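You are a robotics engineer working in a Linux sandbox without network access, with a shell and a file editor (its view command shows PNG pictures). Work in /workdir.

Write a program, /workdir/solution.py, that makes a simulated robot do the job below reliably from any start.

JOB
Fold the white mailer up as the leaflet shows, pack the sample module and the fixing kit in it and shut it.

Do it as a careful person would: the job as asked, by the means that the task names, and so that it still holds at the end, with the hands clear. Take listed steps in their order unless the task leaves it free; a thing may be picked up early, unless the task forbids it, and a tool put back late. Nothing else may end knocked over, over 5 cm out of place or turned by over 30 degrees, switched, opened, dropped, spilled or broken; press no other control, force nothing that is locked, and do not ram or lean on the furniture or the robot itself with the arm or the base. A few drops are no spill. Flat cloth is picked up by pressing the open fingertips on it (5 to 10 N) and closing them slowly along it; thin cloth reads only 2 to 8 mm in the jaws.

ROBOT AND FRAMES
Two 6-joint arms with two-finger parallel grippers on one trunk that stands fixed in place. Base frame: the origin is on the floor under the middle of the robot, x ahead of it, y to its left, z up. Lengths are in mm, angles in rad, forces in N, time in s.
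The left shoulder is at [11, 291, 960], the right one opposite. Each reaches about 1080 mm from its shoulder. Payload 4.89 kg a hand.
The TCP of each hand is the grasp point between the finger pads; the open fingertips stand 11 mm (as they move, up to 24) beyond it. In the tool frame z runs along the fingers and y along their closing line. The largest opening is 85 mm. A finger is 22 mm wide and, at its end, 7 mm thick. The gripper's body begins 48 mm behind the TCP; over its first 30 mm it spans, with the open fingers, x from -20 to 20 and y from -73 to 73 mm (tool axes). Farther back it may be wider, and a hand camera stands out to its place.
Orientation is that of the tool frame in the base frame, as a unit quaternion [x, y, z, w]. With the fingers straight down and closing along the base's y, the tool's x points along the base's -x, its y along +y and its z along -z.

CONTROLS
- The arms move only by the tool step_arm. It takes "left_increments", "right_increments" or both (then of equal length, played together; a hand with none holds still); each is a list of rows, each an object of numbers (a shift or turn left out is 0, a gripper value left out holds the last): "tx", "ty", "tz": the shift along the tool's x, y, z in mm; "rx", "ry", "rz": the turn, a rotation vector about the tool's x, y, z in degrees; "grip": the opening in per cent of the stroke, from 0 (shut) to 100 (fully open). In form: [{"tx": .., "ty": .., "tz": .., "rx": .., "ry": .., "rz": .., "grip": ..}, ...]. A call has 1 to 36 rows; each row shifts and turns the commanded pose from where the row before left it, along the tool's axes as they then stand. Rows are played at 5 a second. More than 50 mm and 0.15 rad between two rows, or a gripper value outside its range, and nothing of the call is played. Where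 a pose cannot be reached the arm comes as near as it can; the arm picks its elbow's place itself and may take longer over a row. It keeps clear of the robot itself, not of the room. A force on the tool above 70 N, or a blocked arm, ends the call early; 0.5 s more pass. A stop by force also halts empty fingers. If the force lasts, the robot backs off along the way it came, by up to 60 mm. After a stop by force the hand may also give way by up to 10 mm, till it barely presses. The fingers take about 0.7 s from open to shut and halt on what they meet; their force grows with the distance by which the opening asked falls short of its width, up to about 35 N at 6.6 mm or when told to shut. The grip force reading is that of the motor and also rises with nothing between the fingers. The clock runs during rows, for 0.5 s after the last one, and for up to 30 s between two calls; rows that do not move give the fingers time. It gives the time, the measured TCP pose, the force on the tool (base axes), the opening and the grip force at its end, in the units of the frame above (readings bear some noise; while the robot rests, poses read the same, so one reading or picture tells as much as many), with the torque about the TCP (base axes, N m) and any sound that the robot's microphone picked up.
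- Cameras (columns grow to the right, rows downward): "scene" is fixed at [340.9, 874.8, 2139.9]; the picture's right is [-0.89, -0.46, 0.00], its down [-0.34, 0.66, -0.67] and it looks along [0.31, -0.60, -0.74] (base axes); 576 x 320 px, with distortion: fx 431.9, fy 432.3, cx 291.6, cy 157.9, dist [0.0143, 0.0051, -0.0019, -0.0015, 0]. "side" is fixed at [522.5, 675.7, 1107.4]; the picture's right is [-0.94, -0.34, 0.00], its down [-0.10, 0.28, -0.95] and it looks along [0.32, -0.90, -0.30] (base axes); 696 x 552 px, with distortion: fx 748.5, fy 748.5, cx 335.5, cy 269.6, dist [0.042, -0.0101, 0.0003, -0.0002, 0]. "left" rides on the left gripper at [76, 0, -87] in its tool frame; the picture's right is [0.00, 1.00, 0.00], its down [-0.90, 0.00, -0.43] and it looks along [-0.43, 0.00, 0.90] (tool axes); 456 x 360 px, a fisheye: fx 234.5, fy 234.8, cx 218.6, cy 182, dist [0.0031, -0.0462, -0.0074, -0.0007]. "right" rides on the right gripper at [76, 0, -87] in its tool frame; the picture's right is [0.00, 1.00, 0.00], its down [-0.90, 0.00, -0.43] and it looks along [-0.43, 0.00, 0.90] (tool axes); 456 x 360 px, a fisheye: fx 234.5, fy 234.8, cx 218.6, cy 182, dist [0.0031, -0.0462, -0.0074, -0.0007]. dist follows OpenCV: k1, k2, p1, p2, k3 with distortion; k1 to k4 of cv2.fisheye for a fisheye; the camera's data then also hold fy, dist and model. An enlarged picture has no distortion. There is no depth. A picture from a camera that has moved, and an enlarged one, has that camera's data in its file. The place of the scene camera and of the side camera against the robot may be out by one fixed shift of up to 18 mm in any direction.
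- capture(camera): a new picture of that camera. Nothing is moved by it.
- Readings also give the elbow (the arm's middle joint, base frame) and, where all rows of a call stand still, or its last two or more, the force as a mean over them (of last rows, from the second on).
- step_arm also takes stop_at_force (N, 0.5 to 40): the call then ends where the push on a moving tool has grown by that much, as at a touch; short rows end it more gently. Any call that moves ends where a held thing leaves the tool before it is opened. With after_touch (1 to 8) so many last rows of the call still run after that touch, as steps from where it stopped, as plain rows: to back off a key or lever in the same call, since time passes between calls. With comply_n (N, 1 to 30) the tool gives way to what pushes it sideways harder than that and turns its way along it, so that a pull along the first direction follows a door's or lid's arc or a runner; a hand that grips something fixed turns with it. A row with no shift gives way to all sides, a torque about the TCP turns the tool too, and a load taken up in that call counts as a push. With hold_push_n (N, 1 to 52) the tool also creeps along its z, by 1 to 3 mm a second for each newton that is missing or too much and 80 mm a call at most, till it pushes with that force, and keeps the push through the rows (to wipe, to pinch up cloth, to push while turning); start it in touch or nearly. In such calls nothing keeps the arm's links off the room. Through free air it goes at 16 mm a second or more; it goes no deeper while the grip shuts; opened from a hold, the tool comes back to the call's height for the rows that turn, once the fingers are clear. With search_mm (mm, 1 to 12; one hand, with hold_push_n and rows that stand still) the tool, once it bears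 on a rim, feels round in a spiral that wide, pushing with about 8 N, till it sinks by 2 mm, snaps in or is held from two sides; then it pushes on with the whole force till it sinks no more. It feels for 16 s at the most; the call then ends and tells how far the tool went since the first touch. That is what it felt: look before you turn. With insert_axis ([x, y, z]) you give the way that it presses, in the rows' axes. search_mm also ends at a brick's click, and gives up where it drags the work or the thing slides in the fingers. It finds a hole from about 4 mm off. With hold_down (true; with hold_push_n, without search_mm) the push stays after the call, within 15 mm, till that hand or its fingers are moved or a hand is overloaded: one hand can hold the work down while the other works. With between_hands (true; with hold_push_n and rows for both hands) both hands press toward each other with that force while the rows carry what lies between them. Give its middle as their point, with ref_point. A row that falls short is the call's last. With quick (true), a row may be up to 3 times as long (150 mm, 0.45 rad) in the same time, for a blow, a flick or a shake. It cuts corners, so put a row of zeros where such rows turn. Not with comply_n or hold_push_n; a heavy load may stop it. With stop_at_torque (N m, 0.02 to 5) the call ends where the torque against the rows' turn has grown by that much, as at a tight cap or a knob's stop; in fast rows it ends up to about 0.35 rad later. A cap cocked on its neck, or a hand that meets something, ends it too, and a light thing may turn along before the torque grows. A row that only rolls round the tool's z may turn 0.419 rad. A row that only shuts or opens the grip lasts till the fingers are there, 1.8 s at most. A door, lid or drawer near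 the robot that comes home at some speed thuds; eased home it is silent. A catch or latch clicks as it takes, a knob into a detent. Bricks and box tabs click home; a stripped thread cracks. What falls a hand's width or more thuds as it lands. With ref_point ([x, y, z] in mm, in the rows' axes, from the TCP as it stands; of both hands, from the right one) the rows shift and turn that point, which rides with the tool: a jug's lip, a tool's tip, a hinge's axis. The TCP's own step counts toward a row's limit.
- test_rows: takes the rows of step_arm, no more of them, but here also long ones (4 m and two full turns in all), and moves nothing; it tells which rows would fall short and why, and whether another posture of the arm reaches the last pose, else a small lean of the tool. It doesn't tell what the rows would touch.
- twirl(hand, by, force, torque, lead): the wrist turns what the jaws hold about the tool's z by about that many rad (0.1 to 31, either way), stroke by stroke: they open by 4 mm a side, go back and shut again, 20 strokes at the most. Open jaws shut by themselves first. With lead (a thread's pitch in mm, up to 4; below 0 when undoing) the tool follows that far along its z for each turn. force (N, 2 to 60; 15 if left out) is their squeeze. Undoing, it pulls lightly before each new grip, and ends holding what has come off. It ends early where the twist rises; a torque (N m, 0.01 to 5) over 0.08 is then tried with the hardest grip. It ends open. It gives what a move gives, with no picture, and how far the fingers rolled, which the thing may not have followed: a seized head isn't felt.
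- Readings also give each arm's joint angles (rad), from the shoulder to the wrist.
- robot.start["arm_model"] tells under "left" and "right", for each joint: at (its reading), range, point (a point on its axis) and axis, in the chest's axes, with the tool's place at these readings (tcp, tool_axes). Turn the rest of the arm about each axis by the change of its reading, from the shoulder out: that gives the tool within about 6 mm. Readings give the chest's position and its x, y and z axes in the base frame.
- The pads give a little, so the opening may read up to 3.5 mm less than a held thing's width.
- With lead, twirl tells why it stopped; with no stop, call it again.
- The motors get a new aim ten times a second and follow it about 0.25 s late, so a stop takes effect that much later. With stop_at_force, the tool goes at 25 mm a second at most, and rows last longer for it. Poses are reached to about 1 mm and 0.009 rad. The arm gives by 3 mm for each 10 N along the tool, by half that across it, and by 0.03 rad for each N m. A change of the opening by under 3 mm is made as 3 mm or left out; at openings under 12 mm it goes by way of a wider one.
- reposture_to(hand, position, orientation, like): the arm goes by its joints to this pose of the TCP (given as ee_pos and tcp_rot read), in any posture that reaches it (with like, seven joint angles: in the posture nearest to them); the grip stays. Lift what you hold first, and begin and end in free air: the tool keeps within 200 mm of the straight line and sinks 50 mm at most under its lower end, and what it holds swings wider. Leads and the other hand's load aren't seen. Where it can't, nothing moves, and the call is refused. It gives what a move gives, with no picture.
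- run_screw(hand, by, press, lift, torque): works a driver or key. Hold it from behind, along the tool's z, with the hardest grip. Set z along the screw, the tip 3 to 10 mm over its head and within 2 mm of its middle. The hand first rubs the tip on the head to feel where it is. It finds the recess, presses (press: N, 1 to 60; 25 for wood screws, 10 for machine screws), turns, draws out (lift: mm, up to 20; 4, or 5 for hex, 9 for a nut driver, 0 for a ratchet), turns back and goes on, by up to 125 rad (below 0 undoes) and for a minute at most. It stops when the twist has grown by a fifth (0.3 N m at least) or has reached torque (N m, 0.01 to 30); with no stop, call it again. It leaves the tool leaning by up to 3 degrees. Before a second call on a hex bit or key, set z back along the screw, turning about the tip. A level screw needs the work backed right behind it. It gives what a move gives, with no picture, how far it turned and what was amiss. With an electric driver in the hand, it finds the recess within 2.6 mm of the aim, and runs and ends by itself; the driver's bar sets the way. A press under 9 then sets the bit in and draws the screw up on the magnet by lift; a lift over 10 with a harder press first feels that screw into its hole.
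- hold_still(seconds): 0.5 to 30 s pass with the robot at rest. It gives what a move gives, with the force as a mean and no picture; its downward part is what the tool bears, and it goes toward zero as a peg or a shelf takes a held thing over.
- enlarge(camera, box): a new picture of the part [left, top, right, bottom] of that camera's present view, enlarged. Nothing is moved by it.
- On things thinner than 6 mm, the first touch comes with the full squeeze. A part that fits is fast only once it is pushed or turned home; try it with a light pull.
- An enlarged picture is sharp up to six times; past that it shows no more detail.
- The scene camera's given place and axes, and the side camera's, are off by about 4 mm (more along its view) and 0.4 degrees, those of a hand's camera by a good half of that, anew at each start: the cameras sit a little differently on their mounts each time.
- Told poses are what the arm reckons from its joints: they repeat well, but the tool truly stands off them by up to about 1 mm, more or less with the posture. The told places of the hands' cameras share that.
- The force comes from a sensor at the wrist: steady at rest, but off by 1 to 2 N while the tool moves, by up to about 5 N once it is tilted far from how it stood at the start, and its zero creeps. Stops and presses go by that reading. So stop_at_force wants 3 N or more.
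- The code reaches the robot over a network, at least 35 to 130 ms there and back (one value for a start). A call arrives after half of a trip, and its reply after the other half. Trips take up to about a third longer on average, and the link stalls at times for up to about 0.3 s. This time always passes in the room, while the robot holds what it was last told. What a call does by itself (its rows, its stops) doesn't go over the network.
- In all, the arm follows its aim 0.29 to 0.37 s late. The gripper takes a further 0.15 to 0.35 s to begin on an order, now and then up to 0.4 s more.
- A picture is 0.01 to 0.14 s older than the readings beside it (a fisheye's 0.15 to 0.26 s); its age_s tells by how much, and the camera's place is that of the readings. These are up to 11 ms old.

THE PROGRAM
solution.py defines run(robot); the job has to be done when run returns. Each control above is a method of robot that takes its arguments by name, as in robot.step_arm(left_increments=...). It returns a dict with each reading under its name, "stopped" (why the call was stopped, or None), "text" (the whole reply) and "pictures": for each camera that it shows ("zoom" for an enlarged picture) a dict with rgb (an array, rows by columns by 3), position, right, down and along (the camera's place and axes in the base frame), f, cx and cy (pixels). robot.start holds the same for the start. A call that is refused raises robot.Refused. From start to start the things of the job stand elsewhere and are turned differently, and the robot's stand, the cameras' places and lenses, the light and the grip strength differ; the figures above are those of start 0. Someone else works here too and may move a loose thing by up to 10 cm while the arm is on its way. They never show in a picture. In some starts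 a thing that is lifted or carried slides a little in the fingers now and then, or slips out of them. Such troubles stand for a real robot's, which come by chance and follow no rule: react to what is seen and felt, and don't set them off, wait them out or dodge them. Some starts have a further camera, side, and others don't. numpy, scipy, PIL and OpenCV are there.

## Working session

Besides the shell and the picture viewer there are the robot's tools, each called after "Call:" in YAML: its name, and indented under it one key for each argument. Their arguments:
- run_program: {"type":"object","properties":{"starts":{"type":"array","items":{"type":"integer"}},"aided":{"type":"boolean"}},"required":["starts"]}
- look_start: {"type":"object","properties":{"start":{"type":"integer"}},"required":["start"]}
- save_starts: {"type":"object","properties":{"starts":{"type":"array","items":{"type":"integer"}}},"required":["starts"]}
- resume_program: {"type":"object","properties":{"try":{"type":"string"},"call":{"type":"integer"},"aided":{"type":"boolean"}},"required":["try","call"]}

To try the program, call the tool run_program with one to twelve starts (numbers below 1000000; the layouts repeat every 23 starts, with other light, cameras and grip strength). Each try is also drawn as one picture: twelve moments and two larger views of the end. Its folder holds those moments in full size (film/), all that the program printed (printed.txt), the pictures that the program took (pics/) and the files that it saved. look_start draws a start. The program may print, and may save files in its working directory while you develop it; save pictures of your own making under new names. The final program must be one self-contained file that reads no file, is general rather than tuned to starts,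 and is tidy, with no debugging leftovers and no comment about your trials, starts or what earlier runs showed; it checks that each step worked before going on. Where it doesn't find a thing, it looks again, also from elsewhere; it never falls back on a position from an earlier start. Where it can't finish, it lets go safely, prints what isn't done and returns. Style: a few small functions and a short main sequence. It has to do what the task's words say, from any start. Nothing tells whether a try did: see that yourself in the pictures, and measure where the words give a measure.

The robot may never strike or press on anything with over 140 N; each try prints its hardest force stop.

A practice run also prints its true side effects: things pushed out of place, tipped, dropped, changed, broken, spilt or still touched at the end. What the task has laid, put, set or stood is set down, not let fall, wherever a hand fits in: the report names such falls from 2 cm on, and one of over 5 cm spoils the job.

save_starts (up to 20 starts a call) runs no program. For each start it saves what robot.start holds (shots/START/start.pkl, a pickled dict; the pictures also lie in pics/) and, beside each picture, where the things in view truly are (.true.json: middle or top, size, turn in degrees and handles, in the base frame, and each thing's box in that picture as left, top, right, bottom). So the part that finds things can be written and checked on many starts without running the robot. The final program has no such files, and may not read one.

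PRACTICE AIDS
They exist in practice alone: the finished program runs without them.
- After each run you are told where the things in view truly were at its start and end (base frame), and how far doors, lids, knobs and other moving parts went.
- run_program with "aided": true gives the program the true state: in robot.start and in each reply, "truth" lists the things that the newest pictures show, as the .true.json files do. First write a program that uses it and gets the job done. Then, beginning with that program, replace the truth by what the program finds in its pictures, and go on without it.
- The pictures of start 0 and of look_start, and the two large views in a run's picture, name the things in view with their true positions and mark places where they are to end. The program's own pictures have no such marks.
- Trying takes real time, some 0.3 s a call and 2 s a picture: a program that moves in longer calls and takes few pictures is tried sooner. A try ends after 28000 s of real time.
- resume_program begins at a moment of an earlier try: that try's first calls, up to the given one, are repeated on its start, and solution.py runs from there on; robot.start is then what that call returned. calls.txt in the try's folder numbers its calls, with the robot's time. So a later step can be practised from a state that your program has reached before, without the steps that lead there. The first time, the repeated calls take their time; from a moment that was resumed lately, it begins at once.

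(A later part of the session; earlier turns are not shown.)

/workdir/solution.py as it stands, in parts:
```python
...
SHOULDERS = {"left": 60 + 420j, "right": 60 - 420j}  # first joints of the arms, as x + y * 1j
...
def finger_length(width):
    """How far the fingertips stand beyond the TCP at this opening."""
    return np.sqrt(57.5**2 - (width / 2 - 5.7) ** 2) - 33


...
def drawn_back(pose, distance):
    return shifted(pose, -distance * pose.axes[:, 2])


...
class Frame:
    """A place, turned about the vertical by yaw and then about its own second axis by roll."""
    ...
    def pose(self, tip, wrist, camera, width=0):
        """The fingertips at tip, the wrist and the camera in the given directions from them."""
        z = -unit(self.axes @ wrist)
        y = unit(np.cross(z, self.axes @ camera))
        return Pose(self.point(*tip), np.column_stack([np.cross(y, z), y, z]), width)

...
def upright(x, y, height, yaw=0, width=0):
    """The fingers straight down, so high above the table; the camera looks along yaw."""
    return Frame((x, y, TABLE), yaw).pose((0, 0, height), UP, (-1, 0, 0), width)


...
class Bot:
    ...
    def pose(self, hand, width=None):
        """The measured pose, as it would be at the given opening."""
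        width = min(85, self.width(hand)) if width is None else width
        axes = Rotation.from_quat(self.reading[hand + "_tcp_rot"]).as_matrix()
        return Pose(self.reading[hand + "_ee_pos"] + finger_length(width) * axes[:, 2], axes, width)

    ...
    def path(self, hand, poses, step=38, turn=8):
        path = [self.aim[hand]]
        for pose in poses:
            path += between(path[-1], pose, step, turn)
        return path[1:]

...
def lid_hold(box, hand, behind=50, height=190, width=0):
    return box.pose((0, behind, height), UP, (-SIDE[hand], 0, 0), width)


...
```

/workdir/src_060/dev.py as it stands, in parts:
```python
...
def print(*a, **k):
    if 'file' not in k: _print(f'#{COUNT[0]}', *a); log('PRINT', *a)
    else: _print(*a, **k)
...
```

```bash
cd /workdir && cat src/e_fold.py
```

```text
# ---------------------------------------------------------------- raising the back wall and the front wall

def edge_hand(box):
    """The hand on whose side the box has its nearer end."""
    return "right" if cos(box.yaw) < 0 else "left"


def hold_down(bot, hand, pose):
    """Presses the fingertips on the card at pose and leaves them pressing."""
    bot.move(hand, drawn_back(pose, 110), shifted(pose, 5 * UP))
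    bot.play({hand: [bot.aim[hand]] * 7}, hold_push_n=20, hold_down=True, insert_axis=list(pose.axes.T @ -UP))
    require(bot.force(hand)[2] > 10, "the hand found nothing to hold down")


def let_up(bot, hand):
    pose = shifted(bot.aim[hand], 12 * UP)
    go_rest(bot, hand, pose, drawn_back(pose, 130))


def behind_wall(crease, along, angle, radius, slope):
    """The shut fingers against the outer face of a wall that is raised by angle, the hand rising at slope."""
    gap = 1.4 + 11 * abs(cos(angle - slope))
    tip = (radius * cos(angle) + gap * sin(angle), along, 1.5 + radius * sin(angle) - gap * cos(angle))
    return crease.pose(tip, (cos(slope), 0, sin(slope)), (sin(slope), 0, -cos(slope)))


def sweep(crease, keys):
    """Poses along the arc through keys of (along, angle, radius, slope)."""
    poses = []
    for start, end in zip(keys, keys[1:]):
        count = int(max(abs(end[1] - start[1]) / 6, abs(end[2] - start[2]) / 16)) + 1
        poses += [behind_wall(crease, *key) for key in np.linspace(start, end, count + 1)[1:]]
    return poses


def scoop(bot, hand, crease, under, length):
    """Brings the fingertips from above round the end of an overhanging flap to the pose under it."""
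    outside = shifted(under, crease.axes[:, 0] * (length + 25 - (under.tip - crease.origin) @ crease.axes[:, 0]))
    bot.move(hand, shifted(outside, 130 * UP), outside)
    require(not bot.move(hand, under, step=15, stop_at_force=15), "the fingertips did not get under the card")


def raise_back_wall(bot):
    """Lifts the lid by its overhanging corner and bends the back wall far over, so that it springs back upright."""
    if bot.outline is FLAT:
        slide_to_edge(bot)
    else:
        find_box(bot)
    box = bot.box
    hand = edge_hand(box)
    crease, side = Frame(box.point(0, 54, 0), box.yaw + 90), SIDE[hand]
    keys = [(55 * side, -3, 205, 26), (55 * side, 45, 205, 26), (35 * side, 75, 100, 40), (10 * side, 126, 100, 88),
            (10 * side, 132, 52, 88), (10 * side, 155, 52, 88), (10 * side, 169, 52, 88),
            (10 * side, 120, 52, 82), (10 * side, 70, 52, 35)]
    hold_down(bot, OTHER[hand], box.pose((0, -30, 9.6), (0, -sin(38), cos(38)), (0, -1, 0)))
    confirm_box(bot, hand)
    scoop(bot, hand, crease, behind_wall(crease, *keys[0]), 229)
    bot.outline = BACK_UP
    bot.move(hand, *sweep(crease, keys[:4]))
    let_up(bot, OTHER[hand])
    for stage, seconds in ((keys[3:6], 3), (keys[5:7], 5)):  # the crease needs time to yield
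        bot.move(hand, *sweep(crease, stage))
        bot.wait(seconds)
    bot.move(hand, *sweep(crease, keys[6:]))
    go_rest(bot, hand, drawn_back(bot.aim[hand], 120))
    views = find_box(bot)
    require(is_clear(views, bot.box, [(75 * side, v, 0) for v in (95, 110, 125)]), "the back wall does not stand")


def lid_hold(box, hand, behind=50, height=190, width=0):
    return box.pose((0, behind, height), UP, (-SIDE[hand], 0, 0), width)


def carry_by_lid(bot, hand, goal):
    """Takes the lid, which may lean forward, by its faces and sets the box down at goal, noting its way."""
    start = bot.box
    way = [lid_hold(start, hand, *place, 85) for place in ((12, 290), (12, 250), (12, 218), (-15, 205), (-15, 180))]
    bot.move(hand, *way[:2])
    confirm_box(bot, OTHER[hand])
    require(not bot.move(hand, *way[2:], stop_at_force=6), "the fingers came down on the lid")
    bot.move(hand, lid_hold(start, hand), step=8)
    require(bot.has_card(hand), "the lid is not between the fingers")
    for part in np.linspace(0, 1, 4):
        yaw = start.yaw + part * wrap(goal.yaw - start.yaw)
        bot.box = Frame(start.origin + part * (goal.origin - start.origin), yaw)
        bot.move(hand, shifted(lid_hold(bot.box, hand), 35 * UP))
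    bot.move(hand, shifted(lid_hold(goal, hand), 3 * UP), stop_at_force=3)
    bot.move(hand, bot.aim[hand]._replace(width=85))
    go_rest(bot, hand, at_height(bot.aim[hand], 290))


def raise_front_wall(bot):
    """Turns the box till one end of its front wall lies over the table's edge, and bends that wall far over."""
    find_box(bot)
    hand = edge_hand(bot.box)
    side = SIDE[hand]
    goal = Frame((bot.edge + 70, WORK_Y, TABLE), -90 + 25 * side)
    for _ in range(2):
        if not bot.box.near(goal, 14, 6):
            carry_by_lid(bot, hand, goal)
            find_box(bot)
    box = bot.box
    require(box.near(goal, 14, 6), "the front wall does not lie over the table's edge")
    crease = Frame(box.point(0, -54, 0), box.yaw - 90)
    keys = [(-55 * side, -10, 48, 30), (-55 * side, 70, 50, 30), (-55 * side, 124, 50, 55), (-45 * side, 152, 50, 72),
            (-45 * side, 120, 50, 60), (-45 * side, 65, 50, 35)]
    hold_down(bot, OTHER[hand], box.pose((55 * side, 27, 8), (1.1 * side, -0.1, 1), (0, -1, 0)))
    confirm_box(bot, hand)
    scoop(bot, hand, crease, behind_wall(crease, *keys[0]), 65)
    bot.outline = ENDS_UP
    bot.move(hand, *sweep(crease, keys[:4]))
    bot.wait(4)
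    bot.move(hand, *sweep(crease, keys[3:]))
    bot.move(hand, drawn_back(bot.aim[hand], 60))
    let_up(bot, OTHER[hand])
    go_rest(bot, hand)
    views = find_box(bot)
    require(is_clear(views, bot.box, [(u * side, -92, 0) for u in (90, 110, 130)]), "the front wall does not stand")


# ---------------------------------------------------------------- folding the sides, while one hand has the front wall

def from_side(box, hand, tip, slope, width=0, swing=0):
    """The hand at its own side of the box, rising at slope. The first figure of tip counts outward from the middle."""
    side = -SIDE[hand]
    wrist = (side * cos(slope) * cos(swing), cos(slope) * sin(swing), sin(slope))
    return box.pose((side * tip[0], *tip[1:]), wrist, (side * sin(swing), -cos(swing), 0), width)


def beside(box, hand):
    return from_side(box, hand, (215, -60, 170), 45)


def on_side(hand, points):
    """Points of the box's frame at this hand's side."""
    return np.multiply(points, (-SIDE[hand], 1, 1))


def front_hold(box, hand, width=0, lean=15):
    """Where a hand takes the front wall by its faces, away from the other hand's side."""
    along, aside = np.array((0, -sin(lean), cos(lean))), np.array((-SIDE[hand], 0, 0))
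    return box.pose((0, -54, 1.5) + 45 * aside + 14 * along, along + 0.2 * aside, aside, width)


def take_front_wall(bot, hand, lean=15):
    opened = drawn_back(front_hold(bot.box, hand, 60, lean), 7)
    bot.move(hand, shifted(drawn_back(opened, 80), 110 * UP), drawn_back(opened, 80), drawn_back(opened, 55))
    require(not bot.move(hand, opened, stop_at_force=8), "the fingers came down on the front wall")
    bot.move(hand, front_hold(bot.box, hand, 0, lean))
    require(bot.has_card(hand), "the front wall is not between the fingers")


def lower_box(bot):
    """Sets the lifted box down. If it touches early, it has slid in the fingers, which then take it anew."""
    if bot.move(bot.holder, front_hold(bot.box, bot.holder), turn=4, stop_at_force=6):
        regrip(bot)


def regrip(bot):
    hand = bot.holder
    bot.move(hand, drawn_back(bot.aim[hand]._replace(width=20), 2))
    bot.move(hand, drawn_back(front_hold(bot.box, hand, 20), 3), turn=4)
    bot.move(hand, front_hold(bot.box, hand))
    require(bot.has_card(hand), "the front wall is not between the fingers")


def let_go(bot, then):
    """The hand that has the box opens, draws back and goes on to that pose."""
    hand, bot.holder = bot.holder, None
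    bot.move(hand, drawn_back(bot.aim[hand]._replace(width=44), 3))
    bot.move(hand, drawn_back(bot.aim[hand], 90), then)


def free_hands(bot):
    """Brings both hands to rest."""
    if bot.holder:
        let_go(bot, lookout(bot, bot.holder))
    bot.move_both([lookout(bot, hand) for hand in HANDS])


def bring_to_workplace(bot):
    """Takes the box by its front wall and sets it square before the robot."""
    free_hands(bot)
    find_box(bot)
    take_front_wall(bot, "left")
    bot.box = Frame((bot.edge + 115, WORK_Y, TABLE), -90)
    bot.move("left", shifted(bot.aim["left"], 6 * UP), shifted(front_hold(bot.box, "left"), 6 * UP), step=20, turn=5)
    bot.holder = "left"
    lower_box(bot)
    confirm_box(bot, "right")


def hold_for(bot, hand, lean=15):
    """Has the other hand hold the front wall, so that this one is free for its own side."""
    holder = OTHER[hand]
    if bot.holder == holder:
        bot.move(holder, front_hold(bot.box, holder, 0, lean), turn=4)
    else:
        take_front_wall(bot, holder, lean)
        if bot.holder:
            let_go(bot, shifted(beside(bot.box, hand), 40 * UP))
        bot.holder = holder
    bot.move(hand, beside(bot.box, hand))


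def along_lid(angle):
    """The direction so many degrees forward of upright."""
    return np.array((0, -sin(angle), cos(angle)))


def wing_hold(box, wall, lid, width=0):
    """Where the right hand takes the lid's wing by its faces, with the back wall and the lid at these angles."""
    along = along_lid(lid)
    return box.pose((112, 54, 1.5) + 65 * along_lid(wall) + 62 * along, (1, 0, 0) + 0.2 * along, along, width)


def lean_lid_back(bot, lid):
    """Stands the back wall upright and bends the lid, which now leans by about lid, back out of the way."""
    hold_for(bot, "right")
    opened = wing_hold(bot.box, -8, lid, 85)
    bot.move("right", shifted(drawn_back(opened, 110), 40 * UP), drawn_back(opened, 50))
    require(not bot.move("right", opened, stop_at_force=6), "the fingers ran into the lid's wing")
    bot.move("right", opened._replace(width=0))
    require(bot.has_card("right"), "the lid's wing is not between the fingers")
    bot.move("right", wing_hold(bot.box, 2, -45), step=10, turn=4)
    bot.wait(2)
    bot.move("right", wing_hold(bot.box, 2, -15), step=10, turn=5)
    opened = wing_hold(bot.box, -3, -18, 60)
    bot.move("right", opened, drawn_back(opened, 50), shifted(drawn_back(opened, 110), 40 * UP),
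             beside(bot.box, "right"))


def fold_round(bot, hand, crease, end, gap, seconds=0):
    """Pushes a flap with an upright crease round onto its panel, so that it springs back square.

    The panel is at the front (end -1) or the back (end 1). The fingertips stop gap short of it.
    """
    track = [(75, -52, 0), (34, -52, 0), (34, -5, 0), (26, 15, 0), (12, 28, 3), (-5, 33, 6), (-22, 32, 9),
             (-30, gap + 5, 10), (-34, gap, 10), (-25, gap + 10, 10), (-5, 37, 6), (25, 39, 0), (75, 39, 0)]
    poses = [from_side(bot.box, hand, np.add(crease, (out, -end * inward, 0)), 32, swing=-end * swing)
             for out, inward, swing in track]
    bot.move(hand, poses[0])
    bot.move(hand, *poses[1:9], *[poses[8]] * round(5 * seconds), step=12)
    bot.move(hand, *poses[9:], step=20)


def fold_ears(bot, hand):
    hold_for(bot, hand)
    for end in (-1, 1):
        fold_round(bot, hand, (95, 59 * end, 22), end, 17.5)
    bot.move(hand, from_side(bot.box, hand, (185, 70, 100), 45))
    views = look(bot, [hand])
    for end in (-1, 1):
        unfolded = on_side(hand, [(u, 60 * end, 40) for u in (122, 128, 134)])
        require(is_clear(views, bot.box, unfolded), "an ear still sticks out")
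    bot.move(hand, beside(bot.box, hand))


def leading_finger(box, hand, out, along, height, slope, width):
    """The hand with the inner face of its inner finger's tip at a place measured from the side wall's foot."""
    tip = (98 + out + width / 2 * sin(slope), along, height - width / 2 * cos(slope))
    return from_side(box, hand, tip, slope, width)


def raise_side_wall(bot, hand):
    """The other hand tips the box, so that this one gets under its side wall and bends it up."""
    hold_for(bot, hand)
    box, holder, side = bot.box, OTHER[hand], SIDE[hand]
    tipped = Frame(box.point(3 * side, 0, 32), box.yaw, 11 * side)
    under = [leading_finger(box, hand, out, -15, 14, 32, 0) for out in (155, 112)]
    up = [(108, 32), (96, 58), (76, 83), (50, 99), (22, 107), (-6, 108), (12, 80), (14, 50)]
    away = [(25, 70), (80, 65), (105, 48), (160, 55)]
    up, away = ([leading_finger(box, hand, out, -15, height, 40, 0) for out, height in keys] for keys in (up, away))
    bot.move(hand, shifted(under[0], 40 * UP), under[0])
    bot.move(holder, front_hold(tipped, holder), turn=4)
    blocked = bot.move(hand, under[1], stop_at_force=4)
    if blocked:
        bot.move(hand, under[0])
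    lower_box(bot)
    require(not blocked, "the fingers did not get under the side wall")
    bot.move(hand, *up, step=14)
    upright_wall = leading_finger(box, hand, 0.8, -15, 50, 40, 0)
    touched = bot.move(hand, shifted(upright_wall, 12 * side * box.axes[:, 0]), step=2, stop_at_force=4)
    offset = (bot.aim[hand].tip - upright_wall.tip) @ box.axes[:, 0]
    bot.move(hand, *away, beside(box, hand), step=30)
    risen = is_clear(look(bot, [hand]), box, on_side(hand, [(215, v, 0) for v in (-35, -20, -5)]))
    require(touched and risen, "the side wall has not risen")
    if abs(offset) > 2.2:
        bot.box = Frame(box.point(offset, 0, 0), box.yaw)
        regrip(bot)


def roll_side_wall(bot, hand):
    """Rolls the inner wall over the ears, pinches it to the outer wall and presses its tabs into their slots."""
    hold_for(bot, hand, lean=0)
    box = bot.box
    lift = [(150, -15, 55, 40, 0), (100, -15, 55, 40, 0), (75, -15, 82, 40, 0),
            (50, -15, 98, 40, 24), (25, -15, 107, 40, 48)]
    over = [(5, -10, 110, 45, 48), (-18, -5, 105, 55, 48), (-36, -5, 92, 65, 48)]
    down = [(-43, -5, 72, 75, 48), (-44, -5, 55, 85, 48), (-43, -5, 36, 90, 48)]
    lift, over, down = ([leading_finger(box, hand, *key) for key in keys] for keys in (lift, over, down))
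    bot.move(hand, lift[0])
    bot.move(hand, *lift[1:], step=14)
    bot.move(hand, *over, step=10)
    bot.move(hand, *down, step=8)
    bot.move(hand, leading_finger(box, hand, -28, -5, 15, 90, 31), step=4)
    bot.move(hand, leading_finger(box, hand, -14, -5, 19, 90, 17), step=3)
    bot.move(hand, from_side(box, hand, (95, -5, 22), 90, 12), step=1)
    bot.move(hand, from_side(box, hand, (95, -5, 22), 90, 7))
    bot.move(hand, from_side(box, hand, (95, -5, 17), 90, 7), step=1)
    bot.move(hand, from_side(box, hand, (93, -5, 22), 90, 30))
    ridge = from_side(box, hand, (93, -5, 70), 90)
    bot.move(hand, at_height(bot.aim[hand], 95))
    bot.move(hand, at_height(ridge, 95))
    require(not bot.move(hand, at_height(ridge, 72), stop_at_force=10), "the inner wall has not stayed down")
    bot.play({hand: [ridge] * 20}, hold_push_n=22)
    bot.move(hand, at_height(ridge, 150))
    require(bot.clicked, "the side wall's tabs did not click home")
    bot.clicked, bot.outline = False, tray_shape
```

```bash
cd /workdir && cat src/f_pack.py src/g_lid.py src/h_main.py; cat mk.sh; cat src/dev.py
```

```text
# ---------------------------------------------------------------- moving the contents

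# level: the height at which it lies in the box; depth: how far down its sides the fingers may reach there
Item = namedtuple("Item", "name hand colour size level depth")
MODULE = Item("sample module", "left", "orange", (142, 54, 24), 2.8, 12)
KIT = Item("fixing kit", "right", "blue", (80, 38, 18), 26.8, 14)


def spot_item(bot, item):
    """Roughly where the item's colour shows on the table, from one lookout after the other."""
    xs, ys = np.arange(bot.edge, bot.edge + 600, 4), np.arange(*bot.ends, 4)
    for number in range(len(LOOKOUTS)):
        bot.move_both([lookout(bot, hand, number, 85 * (hand == item.hand)) for hand in HANDS])
        seen = table_map(look(bot, HANDS, item.colour), xs, ys, item.size[2] / 2)
        if number:
            bot.move_both([lookout(bot, hand) for hand in HANDS])
        count, _, sizes, middles = cv2.connectedComponentsWithStats(seen)
        if count > 1 and sizes[1:, 4].max() > 40:
            column, row = middles[1 + sizes[1:, 4].argmax()]
            return Frame((xs[0] + 4 * row, ys[0] + 4 * column, TABLE), 180)
    raise Trouble(f"the {item.name} was not found")


def see_item(bot, item, guess, reach, turn):
    """The item's place near the guess, as the camera of its hand sees it."""
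    views, shape = look(bot, [item.hand], item.colour), block_shape(*item.size)
    place = search(views, shape, search(views, shape, guess, reach, turn), 12, 8)
    place, share = refine(views, shape, place)
    require(share > 0.45, f"the {item.name} is not where it was looked for")
    return place


def grasp(item, place):
    """The item's place, counted toward the camera's side, and the wrist's direction in it, which leans to reach far."""
    middle = complex(*place.origin[:2])
    if cos(place.yaw - np.angle(SHOULDERS[item.hand] - middle, deg=True) + 20 * SIDE[item.hand]) < 0:
        place = Frame(place.origin, place.yaw + 180)
    lean = 1.4 * lean_for(item.hand, middle) / spun(place.yaw)
    return place, (np.clip(lean.real, 0, 0.6), np.clip(lean.imag, -0.2, 0.2), 1)


def item_hold(item, place, wrist, spare):
    """The hand across the item near its top, opened by spare more than the item is wide."""
    return place.pose((0, 0, item.size[2] - item.depth), wrist, (1, 0, 0), item.size[1] + spare)


def has_item(bot, item):
    return bot.aim[item.hand].width < item.size[1] - 3 and abs(bot.width(item.hand) - item.size[1]) < 4.5


def pick(bot, item, place):
    """Looks at the item from above till the hand is over it, and grips it. Gives the wrist's direction."""
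    hand = item.hand
    for _ in range(4):
        above, wrist = grasp(item, place)
        bot.move(hand, at_height(item_hold(item, above, wrist, 28), 110))
        place, wrist = grasp(item, see_item(bot, item, above, 135, 88))
        if place.near(above, 15, 12):
            break
    opened = item_hold(item, place, wrist, 28)
    bot.move(hand, shifted(opened, 25 * UP))
    require(not bot.move(hand, opened, stop_at_force=6), f"the fingers came down on the {item.name}")
    bot.move(hand, item_hold(item, place, wrist, -6))
    require(has_item(bot, item), f"the {item.name} is not between the fingers")
    return wrist


def set_down(bot, item, there):
    """Lowers the item till it touches, about at there, and lets go of it."""
    hand = item.hand
    require(has_item(bot, item), f"the {item.name} has slipped from the fingers")
    bot.move(hand, shifted(there, -5 * UP), stop_at_force=4)
    require(bot.aim[hand].tip[2] < there.tip[2] + 15, f"the {item.name} met something on its way down")
    bot.move(hand, bot.aim[hand]._replace(width=item.size[1] + 8))
    bot.move(hand, shifted(bot.aim[hand], 60 * UP), step=20)
    go_rest(bot, hand, at_height(bot.aim[hand], 200))


def carry(bot, item, there):
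    """Carries the item close above the table till it is over there."""
    bot.move(item.hand, shifted(bot.aim[item.hand], 15 * UP), shifted(there, 15 * UP), step=25)
    require(has_item(bot, item), f"the {item.name} has slipped from the fingers")


def put_aside(bot, item):
    """Sets the item down beside the stretch of the table that the blank needs, unless it lies there."""
    side, bound = SIDE[item.hand], CLEARED[item.hand]
    aside = Frame((bot.edge + 200, bound + side * (item.size[1] / 2 + 25), TABLE), 180)
    place = spot_item(bot, item)
    if side * (place.origin[1] - bound) < item.size[0] / 2 + 10:
        there = item_hold(item, aside, pick(bot, item, place), -6)
        carry(bot, item, there)
        set_down(bot, item, there)
        require(spot_item(bot, item).near(aside, 50, 360), f"the {item.name} does not lie where it was put")


def is_inside(box, place):
    u, v, _ = (place.origin - box.origin) @ box.axes
    return abs(u) < 95 and abs(v) < 60


def pack(bot, item):
    """Brings the item to the box's side, lifts it over the wall and sets it down inside."""
    hand = item.hand
    free_hands(bot)
    find_box(bot)
    box, place = bot.box, spot_item(bot, item)
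    if is_inside(box, place):
        return
    wrist, yaw = pick(bot, item, place), box.yaw + 90 + 90 * SIDE[hand]
    near = item_hold(item, Frame(box.point(-220 * SIDE[hand], 0, 0), yaw), wrist, -6)
    inside = item_hold(item, Frame(box.point(0, 0, item.level), yaw), wrist, -6)
    carry(bot, item, near)
    try:
        confirm_box(bot, OTHER[hand])
        bot.move(hand, at_height(near, 105), at_height(inside, 105), at_height(inside, 90))
        set_down(bot, item, inside)
    except Trouble:
        if has_item(bot, item):
            height = bot.aim[hand].tip[2] - TABLE + 15
            bot.move(hand, at_height(bot.aim[hand], height), at_height(near, height))
            set_down(bot, item, near)
        raise
    require(is_inside(box, spot_item(bot, item)), f"the {item.name} is not in the box")


# ---------------------------------------------------------------- shutting the lid

def lid_edge(lid):
    """The crease between the lid and the tuck flap, with the lid so many degrees forward of upright."""
    return np.array((0, 56, 66.5)) + 104.6 * along_lid(lid)


def flap_hold(box, hand, lid=0, flap=0, width=0, press=4):
    """Where a hand takes the tuck flap by its faces, pressing the box down through the lid."""
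    along, aside = along_lid(lid + flap), np.array((-SIDE[hand], 0, 0))
    tip = lid_edge(lid) - press * along_lid(lid) + 18 * along
    return box.pose(tip, along + {"left": 0.6, "right": 0.3}[hand] * aside, aside, width)


def hold_flap(bot, hand):
    """Has this hand hold the lid upright by its tuck flap."""
    if bot.holder == hand:
        return
    free_hands(bot)
    find_box(bot)
    opened = shifted(flap_hold(bot.box, hand, width=85), bot.box.axes @ (0, 30, -4))
    bot.move(hand, shifted(opened, 110 * UP), shifted(opened, 65 * UP))
    confirm_box(bot, OTHER[hand])
    require(not bot.move(hand, opened, stop_at_force=6), "the fingers came down on the tuck flap")
    bot.move(hand, flap_hold(bot.box, hand, press=0), step=6)
    require(bot.has_card(hand), "the tuck flap is not between the fingers")
    bot.move(hand, flap_hold(bot.box, hand))
    bot.holder = hand


def fold_wing(bot, hand):
    hold_flap(bot, OTHER[hand])
    bot.move(hand, from_side(bot.box, hand, (215, 0, 200), 32))
    fold_round(bot, hand, (87, 56, 125), 1, 25, seconds=1)
    bot.move(hand, from_side(bot.box, hand, (200, 30, 210), 60))
    views = look(bot, [hand])
    go_rest(bot, hand)
    unfolded = on_side(hand, [(u, 56, 125) for u in (120, 127, 134)])
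    require(is_clear(views, bot.box, unfolded), "the wing still sticks out")


def fold_flap(bot, hand):
    """Rolls the tuck flap over, but not for good: its spring is what keeps the lid shut."""
    hold_flap(bot, hand)
    for start, end in (((0, 0), (-10, 95)), ((-10, 95), (33, 52))):
        bot.move(hand, *[flap_hold(bot.box, hand, *angles) for angles in np.linspace(start, end, 16)])
        bot.wait(2)
        require(bot.has_card(hand), "the tuck flap has slipped from the fingers")
    bot.holder = None
    bot.move(hand, flap_hold(bot.box, hand, 20, 52, 40, press=0))
    go_rest(bot, hand, drawn_back(bot.aim[hand], 90))


def astride(box, hand, back, front):
    """The hand with the inner edges of its two fingertips at these points."""
    span = back - front
    return box.pose((back + front) / 2, np.cross((1, 0, 0), span), (-SIDE[hand], 0, 0), np.linalg.norm(span))


def on_lid(lid):
    """The point of the lid's outer face on which a fingertip presses."""
    return lid_edge(lid) - min(8 + lid / 2, 30) * along_lid(lid) + 1.4 * along_lid(lid - 90)


def on_flap(lid, flap):
    return lid_edge(lid) + 30 * along_lid(lid + flap) + 1.4 * along_lid(lid + flap - 90)


def shut_lid(bot, hand):
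    """One fingertip on the lid and one on the tuck flap bring the flap in; then the first presses the lid home."""
    find_box(bot)
    box = bot.box
    over = astride(box, hand, np.array((0, 58, 195)), np.array((0, 0, 195)))
    tuck = [astride(box, hand, on_lid(lid), on_flap(lid, flap))._replace(width=28)
            for lid, flap in ((28, 110), (38, 120), (47, 126), (55, 127), (62, 125), (69, 120))]
    press = [astride(box, hand, on_lid(lid), on_lid(lid) - 60 * along_lid(-75)) for lid in (76, 84, 93)]
    bot.move(hand, shifted(over, 70 * UP), shifted(over, 30 * UP))
    confirm_box(bot, OTHER[hand])
    bot.move(hand, over)
    bot.move(hand, astride(box, hand, np.array((0, 44, 158)), on_flap(20, 92)), *tuck[:2], step=10, turn=6)
    bot.move(hand, *tuck[2:4], step=8, turn=6)
    require(not bot.move(hand, *tuck[4:], step=6, turn=4, stop_at_force=12), "the tuck flap has met the front wall")
    require(not bot.move(hand, *press, step=6, turn=4, stop_at_force=30), "the lid is blocked")
    bot.wait(6)
    bot.move(hand, shifted(bot.aim[hand], 15 * UP), step=4)
    go_rest(bot, hand, shifted(bot.aim[hand], 130 * UP))
    bot.wait(3)
    views = find_box(bot)
    ajar = [(u, v, 78) for u in (-92, 92) for v in (-45, -35, -25)]
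    require(is_clear(views, bot.box, ajar), "the lid has not stayed shut")


# ---------------------------------------------------------------- the job

STEPS = [
    ("finding the table and the blank", survey),
    ("putting the sample module aside", put_aside, MODULE),
    ("putting the fixing kit aside", put_aside, KIT),
    ("raising the back wall", raise_back_wall),
    ("raising the front wall", raise_front_wall),
    ("setting the box square", bring_to_workplace),
    ("leaning the lid back", lean_lid_back, -3),
    ("folding the right ears in", fold_ears, "right"),
    ("folding the left ears in", fold_ears, "left"),
    ("raising the left wall", raise_side_wall, "left"),
    ("raising the right wall", raise_side_wall, "right"),
    ("standing the back wall upright", lean_lid_back, -28),
    ("locking the right wall", roll_side_wall, "right"),
    ("locking the left wall", roll_side_wall, "left"),
    ("packing the sample module", pack, MODULE),
    ("packing the fixing kit", pack, KIT),
    ("folding the right wing", fold_wing, "right"),
    ("folding the left wing", fold_wing, "left"),
    ("folding the tuck flap", fold_flap, "right"),
    ("shutting the lid", shut_lid, "right"),
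]


def stand_back(bot):
    """Takes the hands out of the work, all but one that still has hold of the box."""
    if bot.holder and not bot.has_card(bot.holder):
        bot.holder = None
    for hand in HANDS:
        if hand != bot.holder:
            try:
                withdraw(bot, hand)
            except Trouble as trouble:
                print(f"Drawing the {hand} hand back: {trouble}")


def attempt(bot, name, step, *arguments):
    """Tries a step up to three times and tells whether it worked."""
    for _ in range(3):
        try:
            step(bot, *arguments)
            return True
        except Trouble as trouble:
            print(f"Trouble with {name}: {trouble}")
            stand_back(bot)
    return False


def run(robot):
    bot = Bot(robot)
    for number, step in enumerate(STEPS):
        if not attempt(bot, *step):
            bot.holder = None
            stand_back(bot)
            print("Not done:", ", ".join(name for name, *_ in STEPS[number:]))
            return
    print("The mailer is folded, packed and shut.")
#!/bin/bash
# mk.sh final | mk.sh FIRST LAST [run folder to take the state from]
cd /workdir
if [ "$1" = final ]; then cat src/[a-z]_*.py > solution.py
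else cat src/[a-z]_*.py src/dev.py > solution.py
python3 - "$@" <<'P'
import sys, json
first, last = int(sys.argv[1]), int(sys.argv[2]); state = None
if len(sys.argv) > 3:
    src = open('solution.py').read(); import re
    names = re.findall(r'^    \("([^"]+)", \w+', src.split('STEPS = [')[1].split('\n]')[0], re.M)
    line = [l for l in open(f'runs/{sys.argv[3]}/log.txt') if l.startswith('STEP ' + names[first] + ' {')][0]
    state = json.loads(line[line.index('{'):]); print('resume at call', state['call'], names[first])
open('solution.py', 'a').write(f'def run(robot): run_steps(robot, {first}, {last}, {state!r})\n')
P
fi
python3 -c "import ast;ast.parse(open('solution.py').read())"


# ---- development only
import sys, json
np.set_printoptions(precision=1, suppress=True, linewidth=160)
PARTS = dict(F='front wall', B='back wall', L='lid', T='tuck flap', lo='left outer wall', lt='left wall top', li='left inner wall', ro='right outer wall', rt='right wall top', ri='right inner wall', lfe='left front ear', rfe='right front ear', lbe='left back ear', rbe='right back ear', lw='left lid wing', rw='right lid wing')
THINGS = dict(box='white mailer', mod='sample module', kit='fixing kit')
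TRUTH = {}; COUNT = [0]; SHOWN = {}; LOG = open('log.txt', 'w'); PICS = [0]; BOT = [None]; INFRA = {'call', 'play', 'move', 'move_both', 'wait', '_logged', '<listcomp>', 'go_rest', 'look'}
def log(*a): print(*a, file=LOG, flush=True)
def _keep(bot, reply):
    for t in reply.get('truth') or []: TRUTH[t['name'].replace('white mailer ', '')] = dict(t, clock=bot.reading['clock'])
def changes():
    out = []
    for k, n in PARTS.items():
        t = TRUTH.get(n)
        if t and abs(t['now'] - SHOWN.get(k, 0)) >= 1.5: SHOWN[k] = t['now']; out.append(f"{k}={t['now']:.0f}")
    for k, n in THINGS.items():
        m = TRUTH.get(n)
        if m:
            s = np.array([*m['centre'], m['yaw'], m['tilt']])
            if abs(s - SHOWN.get(k, 0)).max() > 1.5: SHOWN[k] = s; out.append(k + '(%d,%d,%d;%d,%d)' % tuple(s))
    return ' '.join(out)
_call = Bot.call
def _logged(self, control, **kw):
    COUNT[0] += 1; BOT[0] = self
    f = sys._getframe(1)
    while f.f_code.co_name in INFRA: f = f.f_back
    try: reply = _call(self, control, **kw)
    except Trouble as e: log(f'#{COUNT[0]} REFUSED {e}'); raise
    _keep(self, reply)
    extra = [e for e in reply['text'].split('chest axes')[-1].split('\n')[1:] if e and not e.startswith('stops so far') and 'as was asked' not in e] if 'chest axes' in reply['text'] else []
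    hands = [h for h in HANDS if h + '_increments' in kw]; ch = changes()
    state = ' '.join('%s F=%d,%d,%d w=%.1f z=%.0f' % (h[0], *np.round(self.force(h)), self.width(h), self.pose(h).tip[2] - TABLE) for h in hands)
    if control == 'capture':
        PICS[0] += 1; state = 'pic ' + kw['camera']
        with open('truth.jsonl', 'a') as o: print(json.dumps(dict(call=COUNT[0], cam=kw['camera'], by=f.f_code.co_name, truth={k: {a: v[a] for a in ('centre', 'yaw', 'tilt', 'now') if a in v} for k, v in TRUTH.items()}), default=lambda a: np.asarray(a).tolist()), file=o)
    if hands or ch or extra or control == 'capture': log(f"#{COUNT[0]} {self.reading['clock']:.0f}s {f.f_code.co_name}:{f.f_lineno} {state} {ch}", ('STOP ' + reply['stopped'][:60]) if reply.get('stopped') else '', ' | '.join(extra)[:160])
    return reply
Bot.call = _logged
_refine = refine
def refine(views, shape, place, *a):
    out, share = _refine(views, shape, place, *a)
    name = {FLAT: 'FLAT', BACK_UP: 'BACK_UP', ENDS_UP: 'ENDS_UP', tray_shape: 'TRAY'}.get(shape, 'item'); err = ''
    ts = [TRUTH.get(n) for n in (('sample module', 'fixing kit') if name == 'item' else ('white mailer',))]; ts = [t for t in ts if t]
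    if ts:
        t = min(ts, key=lambda t: np.linalg.norm(out.origin[:2] - t['centre'][:2])); d = wrap(out.yaw - t['yaw'])
        err = 'err %.1f,%.1f,%.1f' % (*(out.origin[:2] - t['centre'][:2]), (d + 90) % 180 - 90 if name == 'item' else d)
    if share > 0.4: log(f'   FIT {name} n={len(views)} ({out.origin[0]:.0f},{out.origin[1]:.0f};{out.yaw:.0f}) share={share:.2f} {err}')
    return out, share
_is_clear = is_clear
def is_clear(views, box, points):
    log('   CLEAR', np.max([v.depth(box.points(points)) for v in views], 0))
    return _is_clear(views, box, points)
_attempt = attempt
def attempt(bot, name, *a):
    log('STEP', name, json.dumps(dict(call=COUNT[0], edge=float(bot.edge), ends=None if bot.ends is None else list(map(float, bot.ends)), errors=bot.camera_errors.round(2).tolist(), holder=bot.holder, outline={FLAT: 'FLAT', BACK_UP: 'BACK_UP', ENDS_UP: 'ENDS_UP', tray_shape: 'tray_shape', None: None}[bot.outline], box=bot.box and [*bot.box.origin.round(1), round(bot.box.yaw, 2)], aim={h: [p.tip.round(2).tolist(), p.axes.round(5).tolist(), float(p.width)] for h, p in bot.aim.items()})))
    t = TRUTH.get('white mailer')
    if t and bot.box: log('   BOXERR uv', ((np.array(t['centre']) - bot.box.origin) @ bot.box.axes)[:2], round(wrap(t['yaw'] - bot.box.yaw), 1))
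    return _attempt(bot, name, *a)
_print = print
def print(*a, **k):
    if 'file' not in k: _print(f'#{COUNT[0]}', *a); log('PRINT', *a)
    else: _print(*a, **k)
def run_steps(robot, first=0, last=99, state=None):
    bot = Bot(robot); _keep(bot, robot.start)
    if state:
        COUNT[0] = state['call']; bot.edge = state['edge']; bot.ends = np.array(state['ends']); bot.camera_errors[:] = [(e + [0.8])[:7] for e in state['errors']]; bot.holder = state['holder']
        bot.outline = globals()[state.get('outline') or ('FLAT' if first <= 3 else 'BACK_UP' if first == 4 else 'ENDS_UP' if first < 13 else 'tray_shape')]
        bot.box = Frame(state['box'][:3], state['box'][3])
        bot.aim = {h: Pose(np.array(t), Rotation.from_matrix(a).as_matrix(), w) for h, (t, a, w) in state['aim'].items()} if 'aim' in state else {h: lookout(bot, h) for h in HANDS}
    for step in STEPS[first:last]:
        if not attempt(bot, *step):
            print('GAVE UP at', step[0]); return
    SHOWN.clear(); print('END', changes())
```

```bash
cd /workdir && ls runs | tail -15; cat runs/060_start225/printed.txt; tail -25 runs/060_start225/calls.txt | cut -c1-260; cat model.py | head -80; cat fake.py
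```

```text
058_start220
058_start222
059_start220
060_start224
060_start225
060_start226
060_start227
060_start228
060_start229
060_start230
060_start231
060_start232
060_start233
060_start234
060_start235
Trouble with raising the front wall: the left hand did not get to where it was sent
Trouble with raising the front wall: the left hand did not get to where it was sent
Trouble with raising the front wall: the left hand did not get to where it was sent
Not done: raising the front wall, setting the box square, leaning the lid back, folding the right ears in, folding the left ears in, raising the left wall, raising the right wall, standing the back wall upright, locking the right wall, locking the left wall, packing the sample module, packing the fixing kit, folding the right wing, folding the left wing, folding the tuck flap, shutting the lid
109 175.1 s step_arm
110 178.9 s step_arm
111 179.9 s hold_still
112 180.0 s capture
113 180.1 s capture
114 181.2 s hold_still
115 181.2 s capture
116 181.3 s capture
117 184.8 s step_arm
118 188.3 s step_arm
119 189.1 s step_arm
120 190.2 s hold_still
121 190.2 s capture
122 190.3 s capture
123 193.9 s step_arm
124 197.3 s step_arm
125 198.1 s step_arm
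126 199.2 s hold_still
127 199.2 s capture
128 199.3 s capture
129 202.9 s step_arm
130 206.3 s step_arm
131 207.2 s step_arm
132 208.0 s step_arm
133 208.9 s step_arm
"""Offline geometry: arm kinematics, gripper shapes, blank panels, distances and drawings."""
import numpy as np, pickle, cv2
from scipy.spatial.transform import Rotation as Rot
AM = pickle.load(open('/workdir/shots/0/start.pkl', 'rb'))['arm_model']
CH = np.array([0, 0, 960.]); J = [0, 1, 3, 4, 5, 6]
def rv(w):
    t = np.linalg.norm(w)
    if t < 1e-12: return np.eye(3)
    k = w / t; K = np.array([[0, -k[2], k[1]], [k[2], 0, -k[0]], [-k[1], k[0], 0]])
    return np.eye(3) + np.sin(t) * K + (1 - np.cos(t)) * K @ K
def fk(h, q):
    m = AM[h]; R = np.eye(3); t = np.zeros(3); pts = []; axs = []
    for j, a in zip(J, q):
        p = np.array(m['point'][j]); ax = np.array(m['axis'][j])
        pts.append(R @ p + t + CH); axs.append(R @ ax)
        Q = rv(ax * (a - m['at'][j])); t = t + R @ (p - Q @ p); R = R @ Q
    return R @ np.array(m['tcp']) + t + CH, R @ np.array(m['tool_axes']).T, np.array(pts), np.array(axs)
Q0 = {h: np.array(AM[h]['at'])[J] for h in AM}
LIM = {h: np.array(AM[h]['range'])[J] for h in AM}
def ik(h, p, R, q=None, it=60):
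    q = (Q0[h] if q is None else q).copy()
    for _ in range(it):
        p1, R1, P, A = fk(h, q)
        e = np.r_[(p - p1) / 300, Rot.from_matrix(R @ R1.T).as_rotvec()]
        if np.linalg.norm(e) < 2e-4: break
        Jm = np.vstack([np.cross(A, p1 - P).T / 300, A.T])
        d = Jm.T @ np.linalg.solve(Jm @ Jm.T + 1e-4 * np.eye(6), e)
        q = np.clip(q + d * min(1, .3 / np.abs(d).max()), LIM[h][:, 0], LIM[h][:, 1])
    return q, np.linalg.norm(e) * 300
def margin(h, q):
    """smallest distance (deg) to a joint limit or a singular posture, and its name"""
    m = {f'j{i+1}': min(q[i] - LIM[h][i, 0], LIM[h][i, 1] - q[i]) for i in range(6)}
    m['wrist'] = min(abs(q[4]), np.pi - abs(q[4]))
    k = min(m, key=m.get); return np.degrees(m[k]), k
def tipz(w): return -77.5 + np.sqrt(57.5**2 - (w / 2 - 5.7)**2) + 44.5
def bar(a, b, hx, r):
    a = np.array([0, *a]); b = np.array([0, *b]); L = np.linalg.norm(b - a); z = (b - a) / L
    return (a + b) / 2, np.column_stack([[1, 0, 0], np.cross(z, [1, 0, 0]), z]), np.array([hx, r, L / 2 + r * .7])
def aab(x, y, z):
    lo = np.array([x[0], y[0], z[0]], float); hi = np.array([x[1], y[1], z[1]], float)
    return (lo + hi) / 2, np.eye(3), abs(hi - lo) / 2
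def gripper(w):
    T = tipz(w); S = {}
    ang = .8 * (1 - w / 85)
    drv = (30.6 + 31.5 * np.cos(ang) + 4.1 * np.sin(ang), -83.5 + 31.5 * np.sin(ang) - 4.1 * np.cos(ang))
    for s, n in ((1, '+'), (-1, '-')):
        S['pad' + n] = aab((-11, 11), (s * w / 2, s * (w / 2 + 7)), (T - 37.5, T))
        S['finger' + n] = aab((-7.5, 7.5), (s * (w / 2 + 7), s * (w / 2 + 13.5)), (T - 44, T - 6))
        fo = (s * (w / 2 + 25.5), T - 51); sp = (s * (w / 2 + 7.5), T - 44.5)
        S['heel' + n] = bar(sp, fo, 13.5, 6)
        S['coupler' + n] = bar(fo, (s * drv[0], drv[1]), 13.5, 6)
        S['link' + n] = bar(sp, (s * 13.2, -77.5), 19.5, 6)
        S['driver' + n] = bar((s * 30.6, -83.5), (s * drv[0], drv[1]), 8, 7)
    S['palm'] = aab((-15, 15), (-22, 22), (-70, -50)); S['palm2'] = aab((-18, 18), (-42, 42), (-100, -70))
    S['camera'] = aab((62, 106), (-14, 14), (-125, -82)); S['bracket'] = aab((35, 70), (-6, 6), (-128, -108))
    S['block'] = aab((-55, -32), (-15, 15), (-127, -84))
    return S
def _boxpts(hs, step=6):
    g = [np.linspace(-h, h, max(2, int(2 * h / step) + 1)) for h in hs]
    P = np.stack(np.meshgrid(*g, indexing='ij'), -1).reshape(-1, 3)
    return P[(np.abs(np.abs(P) - hs) < 1e-6).any(1)]
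class Box:
    def __init__(s, n, c, R, h): s.n, s.c, s.R, s.h = n, c, R, h; s.rad = np.linalg.norm(h)
    def pts(s): return s.c + _boxpts(s.h) @ s.R.T
    def sdf(s, P):
        d = np.abs((P - s.c) @ s.R) - s.h
        return np.linalg.norm(np.maximum(d, 0), axis=1) + np.minimum(d.max(1), 0)
    def faces(s):
        F = []
        for i in range(3):
            j, k = (i + 1) % 3, (i + 2) % 3
            for sg in (1, -1):
                F.append(np.array([s.c + s.R[:, i] * sg * s.h[i] + s.R[:, j] * a * s.h[j] + s.R[:, k] * b * s.h[k] for a, b in ((1, 1), (1, -1), (-1, -1), (-1, 1))]))
        return F
class Cyl:
    def __init__(s, n, a, b, r):
        s.n, s.r = n, r; s.c = (a + b) / 2; s.L = np.linalg.norm(b - a) / 2; z = (b - a) / (2 * s.L); s.rad = np.hypot(s.L, r)
        x = np.cross(z, [.3, .5, .81]); x /= np.linalg.norm(x); s.R = np.column_stack([x, np.cross(z, x), z])
    def pts(s):
        t = np.linspace(0, 2 * np.pi, 20, endpoint=False); z = np.linspace(-s.L, s.L, int(s.L / 7) + 2)
"""Runs solution.py on kinematics alone: reach, joint margins, hand-hand and hand-table distances."""
import sys, pickle, numpy as np
import model as M
from scipy.spatial.transform import Rotation as Rot
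class Fake:
    class Refused(Exception): pass
    def __init__(s, start=24, edge=605):
        d = pickle.load(open(f'/workdir/shots/{start}/start.pkl', 'rb')); s.edge = edge; s.clock = 0; s.n = 0
        s.q = {h: np.array(d[h + '_joint angles'])[M.J] for h in ('left', 'right')}; s.w = {h: 85. for h in s.q}
        s.pose = {h: M.fk(h, s.q[h])[:2] for h in s.q}; s.start = s.reply(); s.log = []; s.reset()
    def reset(s): s.worst = dict(err=(0,), joint=(999,), hands=(99,), table=(99,), dq=(0,))
    def reply(s, **kw):
        r = dict(stopped=None, text='', clock=s.clock, pictures={}, **kw)
        for h, (p, R) in s.pose.items():
            r[h + '_ee_pos'] = p.copy(); r[h + '_tcp_rot'] = Rot.from_matrix(R).as_quat(); r[h + '_ft_force'] = [0, 0, 20]
            r[h + '_grip_width'] = max(s.w[h], 2.8)
        return r
    def shapes(s, h): return M.hand(h, *s.pose[h], s.w[h], s.q[h])
    def step_arm(s, left_increments=None, right_increments=None, **kw):
        rows = {h: r for h, r in (('left', left_increments), ('right', right_increments)) if r}; s.n += 1
        W = s.worst
        for i in range(len(next(iter(rows.values())))):
            for h, rs in rows.items():
                r = rs[i]; p, R = s.pose[h]; t = np.array([r[k] for k in ('tx', 'ty', 'tz')]); w = np.radians([r[k] for k in ('rx', 'ry', 'rz')])
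                assert np.linalg.norm(t) <= 50 and np.linalg.norm(w) <= .15, (t, w)
                s.pose[h] = (p + R @ t, R @ M.rv(w)); s.w[h] = r.get('grip', s.w[h] / .85) * .85
                q, e = M.ik(h, *s.pose[h], s.q[h]); W['dq'] = max(W['dq'], (round(np.degrees(abs(q - s.q[h]).max())), h[0])); s.q[h] = q
                m = M.margin(h, q); W['err'] = max(W['err'], (round(e), h[0])); W['joint'] = min(W['joint'], (round(m[0]), m[1], h[0]))
                W['table'] = min(W['table'], M.floor(s.shapes(h), ('pad', 'finger'), s.edge) + (h[0],))
            W['hands'] = min(W['hands'], M.dist(s.shapes('left'), s.shapes('right'), cap=60))
            s.clock += .2; s.log.append({h: (*s.pose[h], s.w[h], s.q[h]) for h in s.q})
        s.clock += .6
        return s.reply()
    def report(s, tag):
        W = s.worst; flags = []
        if W['err'][0] > 1: flags.append(f"ERR{W['err']}")
        if W['joint'][0] < 20: flags.append(f"joint{W['joint']}")
        if W['dq'][0] > 18: flags.append(f"dq{W['dq']}")
        if W['hands'][0] < 40: flags.append(f"hands{W['hands']}")
        if W['table'][0] < 15: flags.append(f"table{W['table']}")
        if flags: print(f'{s.clock:.0f}s row{len(s.log)} {tag}', *flags)
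        s.reset()
def load(robot, *files):
    G = {}; exec(''.join(open('/workdir/src/' + f).read() for f in files), G)
    G['local'] = lambda *a: ''
    G['note'] = lambda arms, tag, hand=None: robot.report(tag)
    return G
```

```bash
cd /workdir && ./mk.sh final && cat > tmp/r1.py <<'E'
import sys; sys.path.insert(0,'/workdir')
import numpy as np, model as M
G={}; exec(open('/workdir/solution.py').read(), G)
globals().update(G)
def err(hand, pose):
    p = drawn_back(pose, finger_length(pose.width)).tip
    q,e = M.ik(hand, p, pose.axes, it=200)
    return round(e,1)
for x,y,yaw in ((689,-193,19),(736,-147,27)):
    b=Frame((x,y,740),yaw)
    for place in ((12, 290), (12, 250), (12, 218), (-15, 205), (-15, 180),(50,190),(15,290),(15,180)):
        p=lid_hold(b,'left',*place,85)
        print(place, p.tip.round(), round(abs(complex(*p.tip[:2])-SHOULDERS['left'])), err('left',p))
# straight-down reach against height
for h in (0,50,100,150,200,250,290,330):
    for r in range(820,960,5):
        c=SHOULDERS['left']+r*np.exp(-0.75j)
        if err('left',upright(c.real,c.imag,h,19,85))>1: print(h,r); break
E
python3 tmp/r1.py
```

```text
(12, 290) [ 685. -182. 1030.] 868 14.3
(12, 250) [ 685. -182.  990.] 868 0.0
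(12, 218) [ 685. -182.  958.] 868 0.0
(-15, 205) [ 694. -207.  945.] 892 14.1
(-15, 180) [ 694. -207.  920.] 892 0.0
(50, 190) [ 673. -146.  930.] 834 0.0
(15, 290) [ 684. -179. 1030.] 865 7.8
(15, 180) [ 684. -179.  920.] 865 0.0
(12, 290) [ 731. -136. 1030.] 871 29.5
(12, 250) [ 731. -136.  990.] 871 0.0
(12, 218) [ 731. -136.  958.] 871 0.0
(-15, 205) [ 743. -160.  945.] 896 76.0
(-15, 180) [ 743. -160.  920.] 896 0.0
(50, 190) [ 713. -102.  930.] 837 0.0
(15, 290) [ 729. -134. 1030.] 869 136.9
(15, 180) [ 729. -134.  920.] 869 0.0
0 930
50 925
100 920
150 910
200 895
250 880
290 865
330 845
```

```bash
cd /workdir && ls runs/060_start225 runs/060_start225/film; cat runs/060_start233/printed.txt | cut -c1-200; cat runs/060_start226/printed.txt; cat runs/060_start231/printed.txt; cat runs/060_start228/printed.txt
```

```text
runs/060_start225:
calls.txt
film
film.png
pics
printed.txt
solution.py

runs/060_start225/film:
00_0s.png
01_22s.png
02_33s.png
03_50s.png
04_60s.png
05_80s.png
06_94s.png
07_113s.png
08_127s.png
09_158s.png
10_180s.png
11_209s.png
Trouble with putting the fixing kit aside: stopped in row 11 (right hand): the held thing left the tool; the commanded pose is now the measured one
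Trouble with raising the front wall: the left hand did not get to where it was sent
Trouble with raising the front wall: the left hand did not get to where it was sent
Trouble with raising the front wall: the left hand did not get to where it was sent
Not done: raising the front wall, setting the box square, leaning the lid back, folding the right ears in, folding the left ears in, raising the left wall, raising the right wall, standing the back wa
Trouble with shutting the lid: stopped in row 1 (right hand): the held thing left the tool; the commanded pose is now the measured one
Trouble with shutting the lid: stopped in row 4 (right hand): the held thing left the tool; the commanded pose is now the measured one
The mailer is folded, packed and shut.
Trouble with packing the fixing kit: stopped in row 6 (right hand): the held thing left the tool; the commanded pose is now the measured one
Trouble with shutting the lid: stopped in row 3 (right hand): the held thing left the tool; the commanded pose is now the measured one
The mailer is folded, packed and shut.
Trouble with putting the sample module aside: the fingers came down on the sample module
Drawing the left hand back: the left hand did not get to where it was sent
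Trouble with locking the left wall: the side wall's tabs did not click home
The mailer is folded, packed and shut.
```

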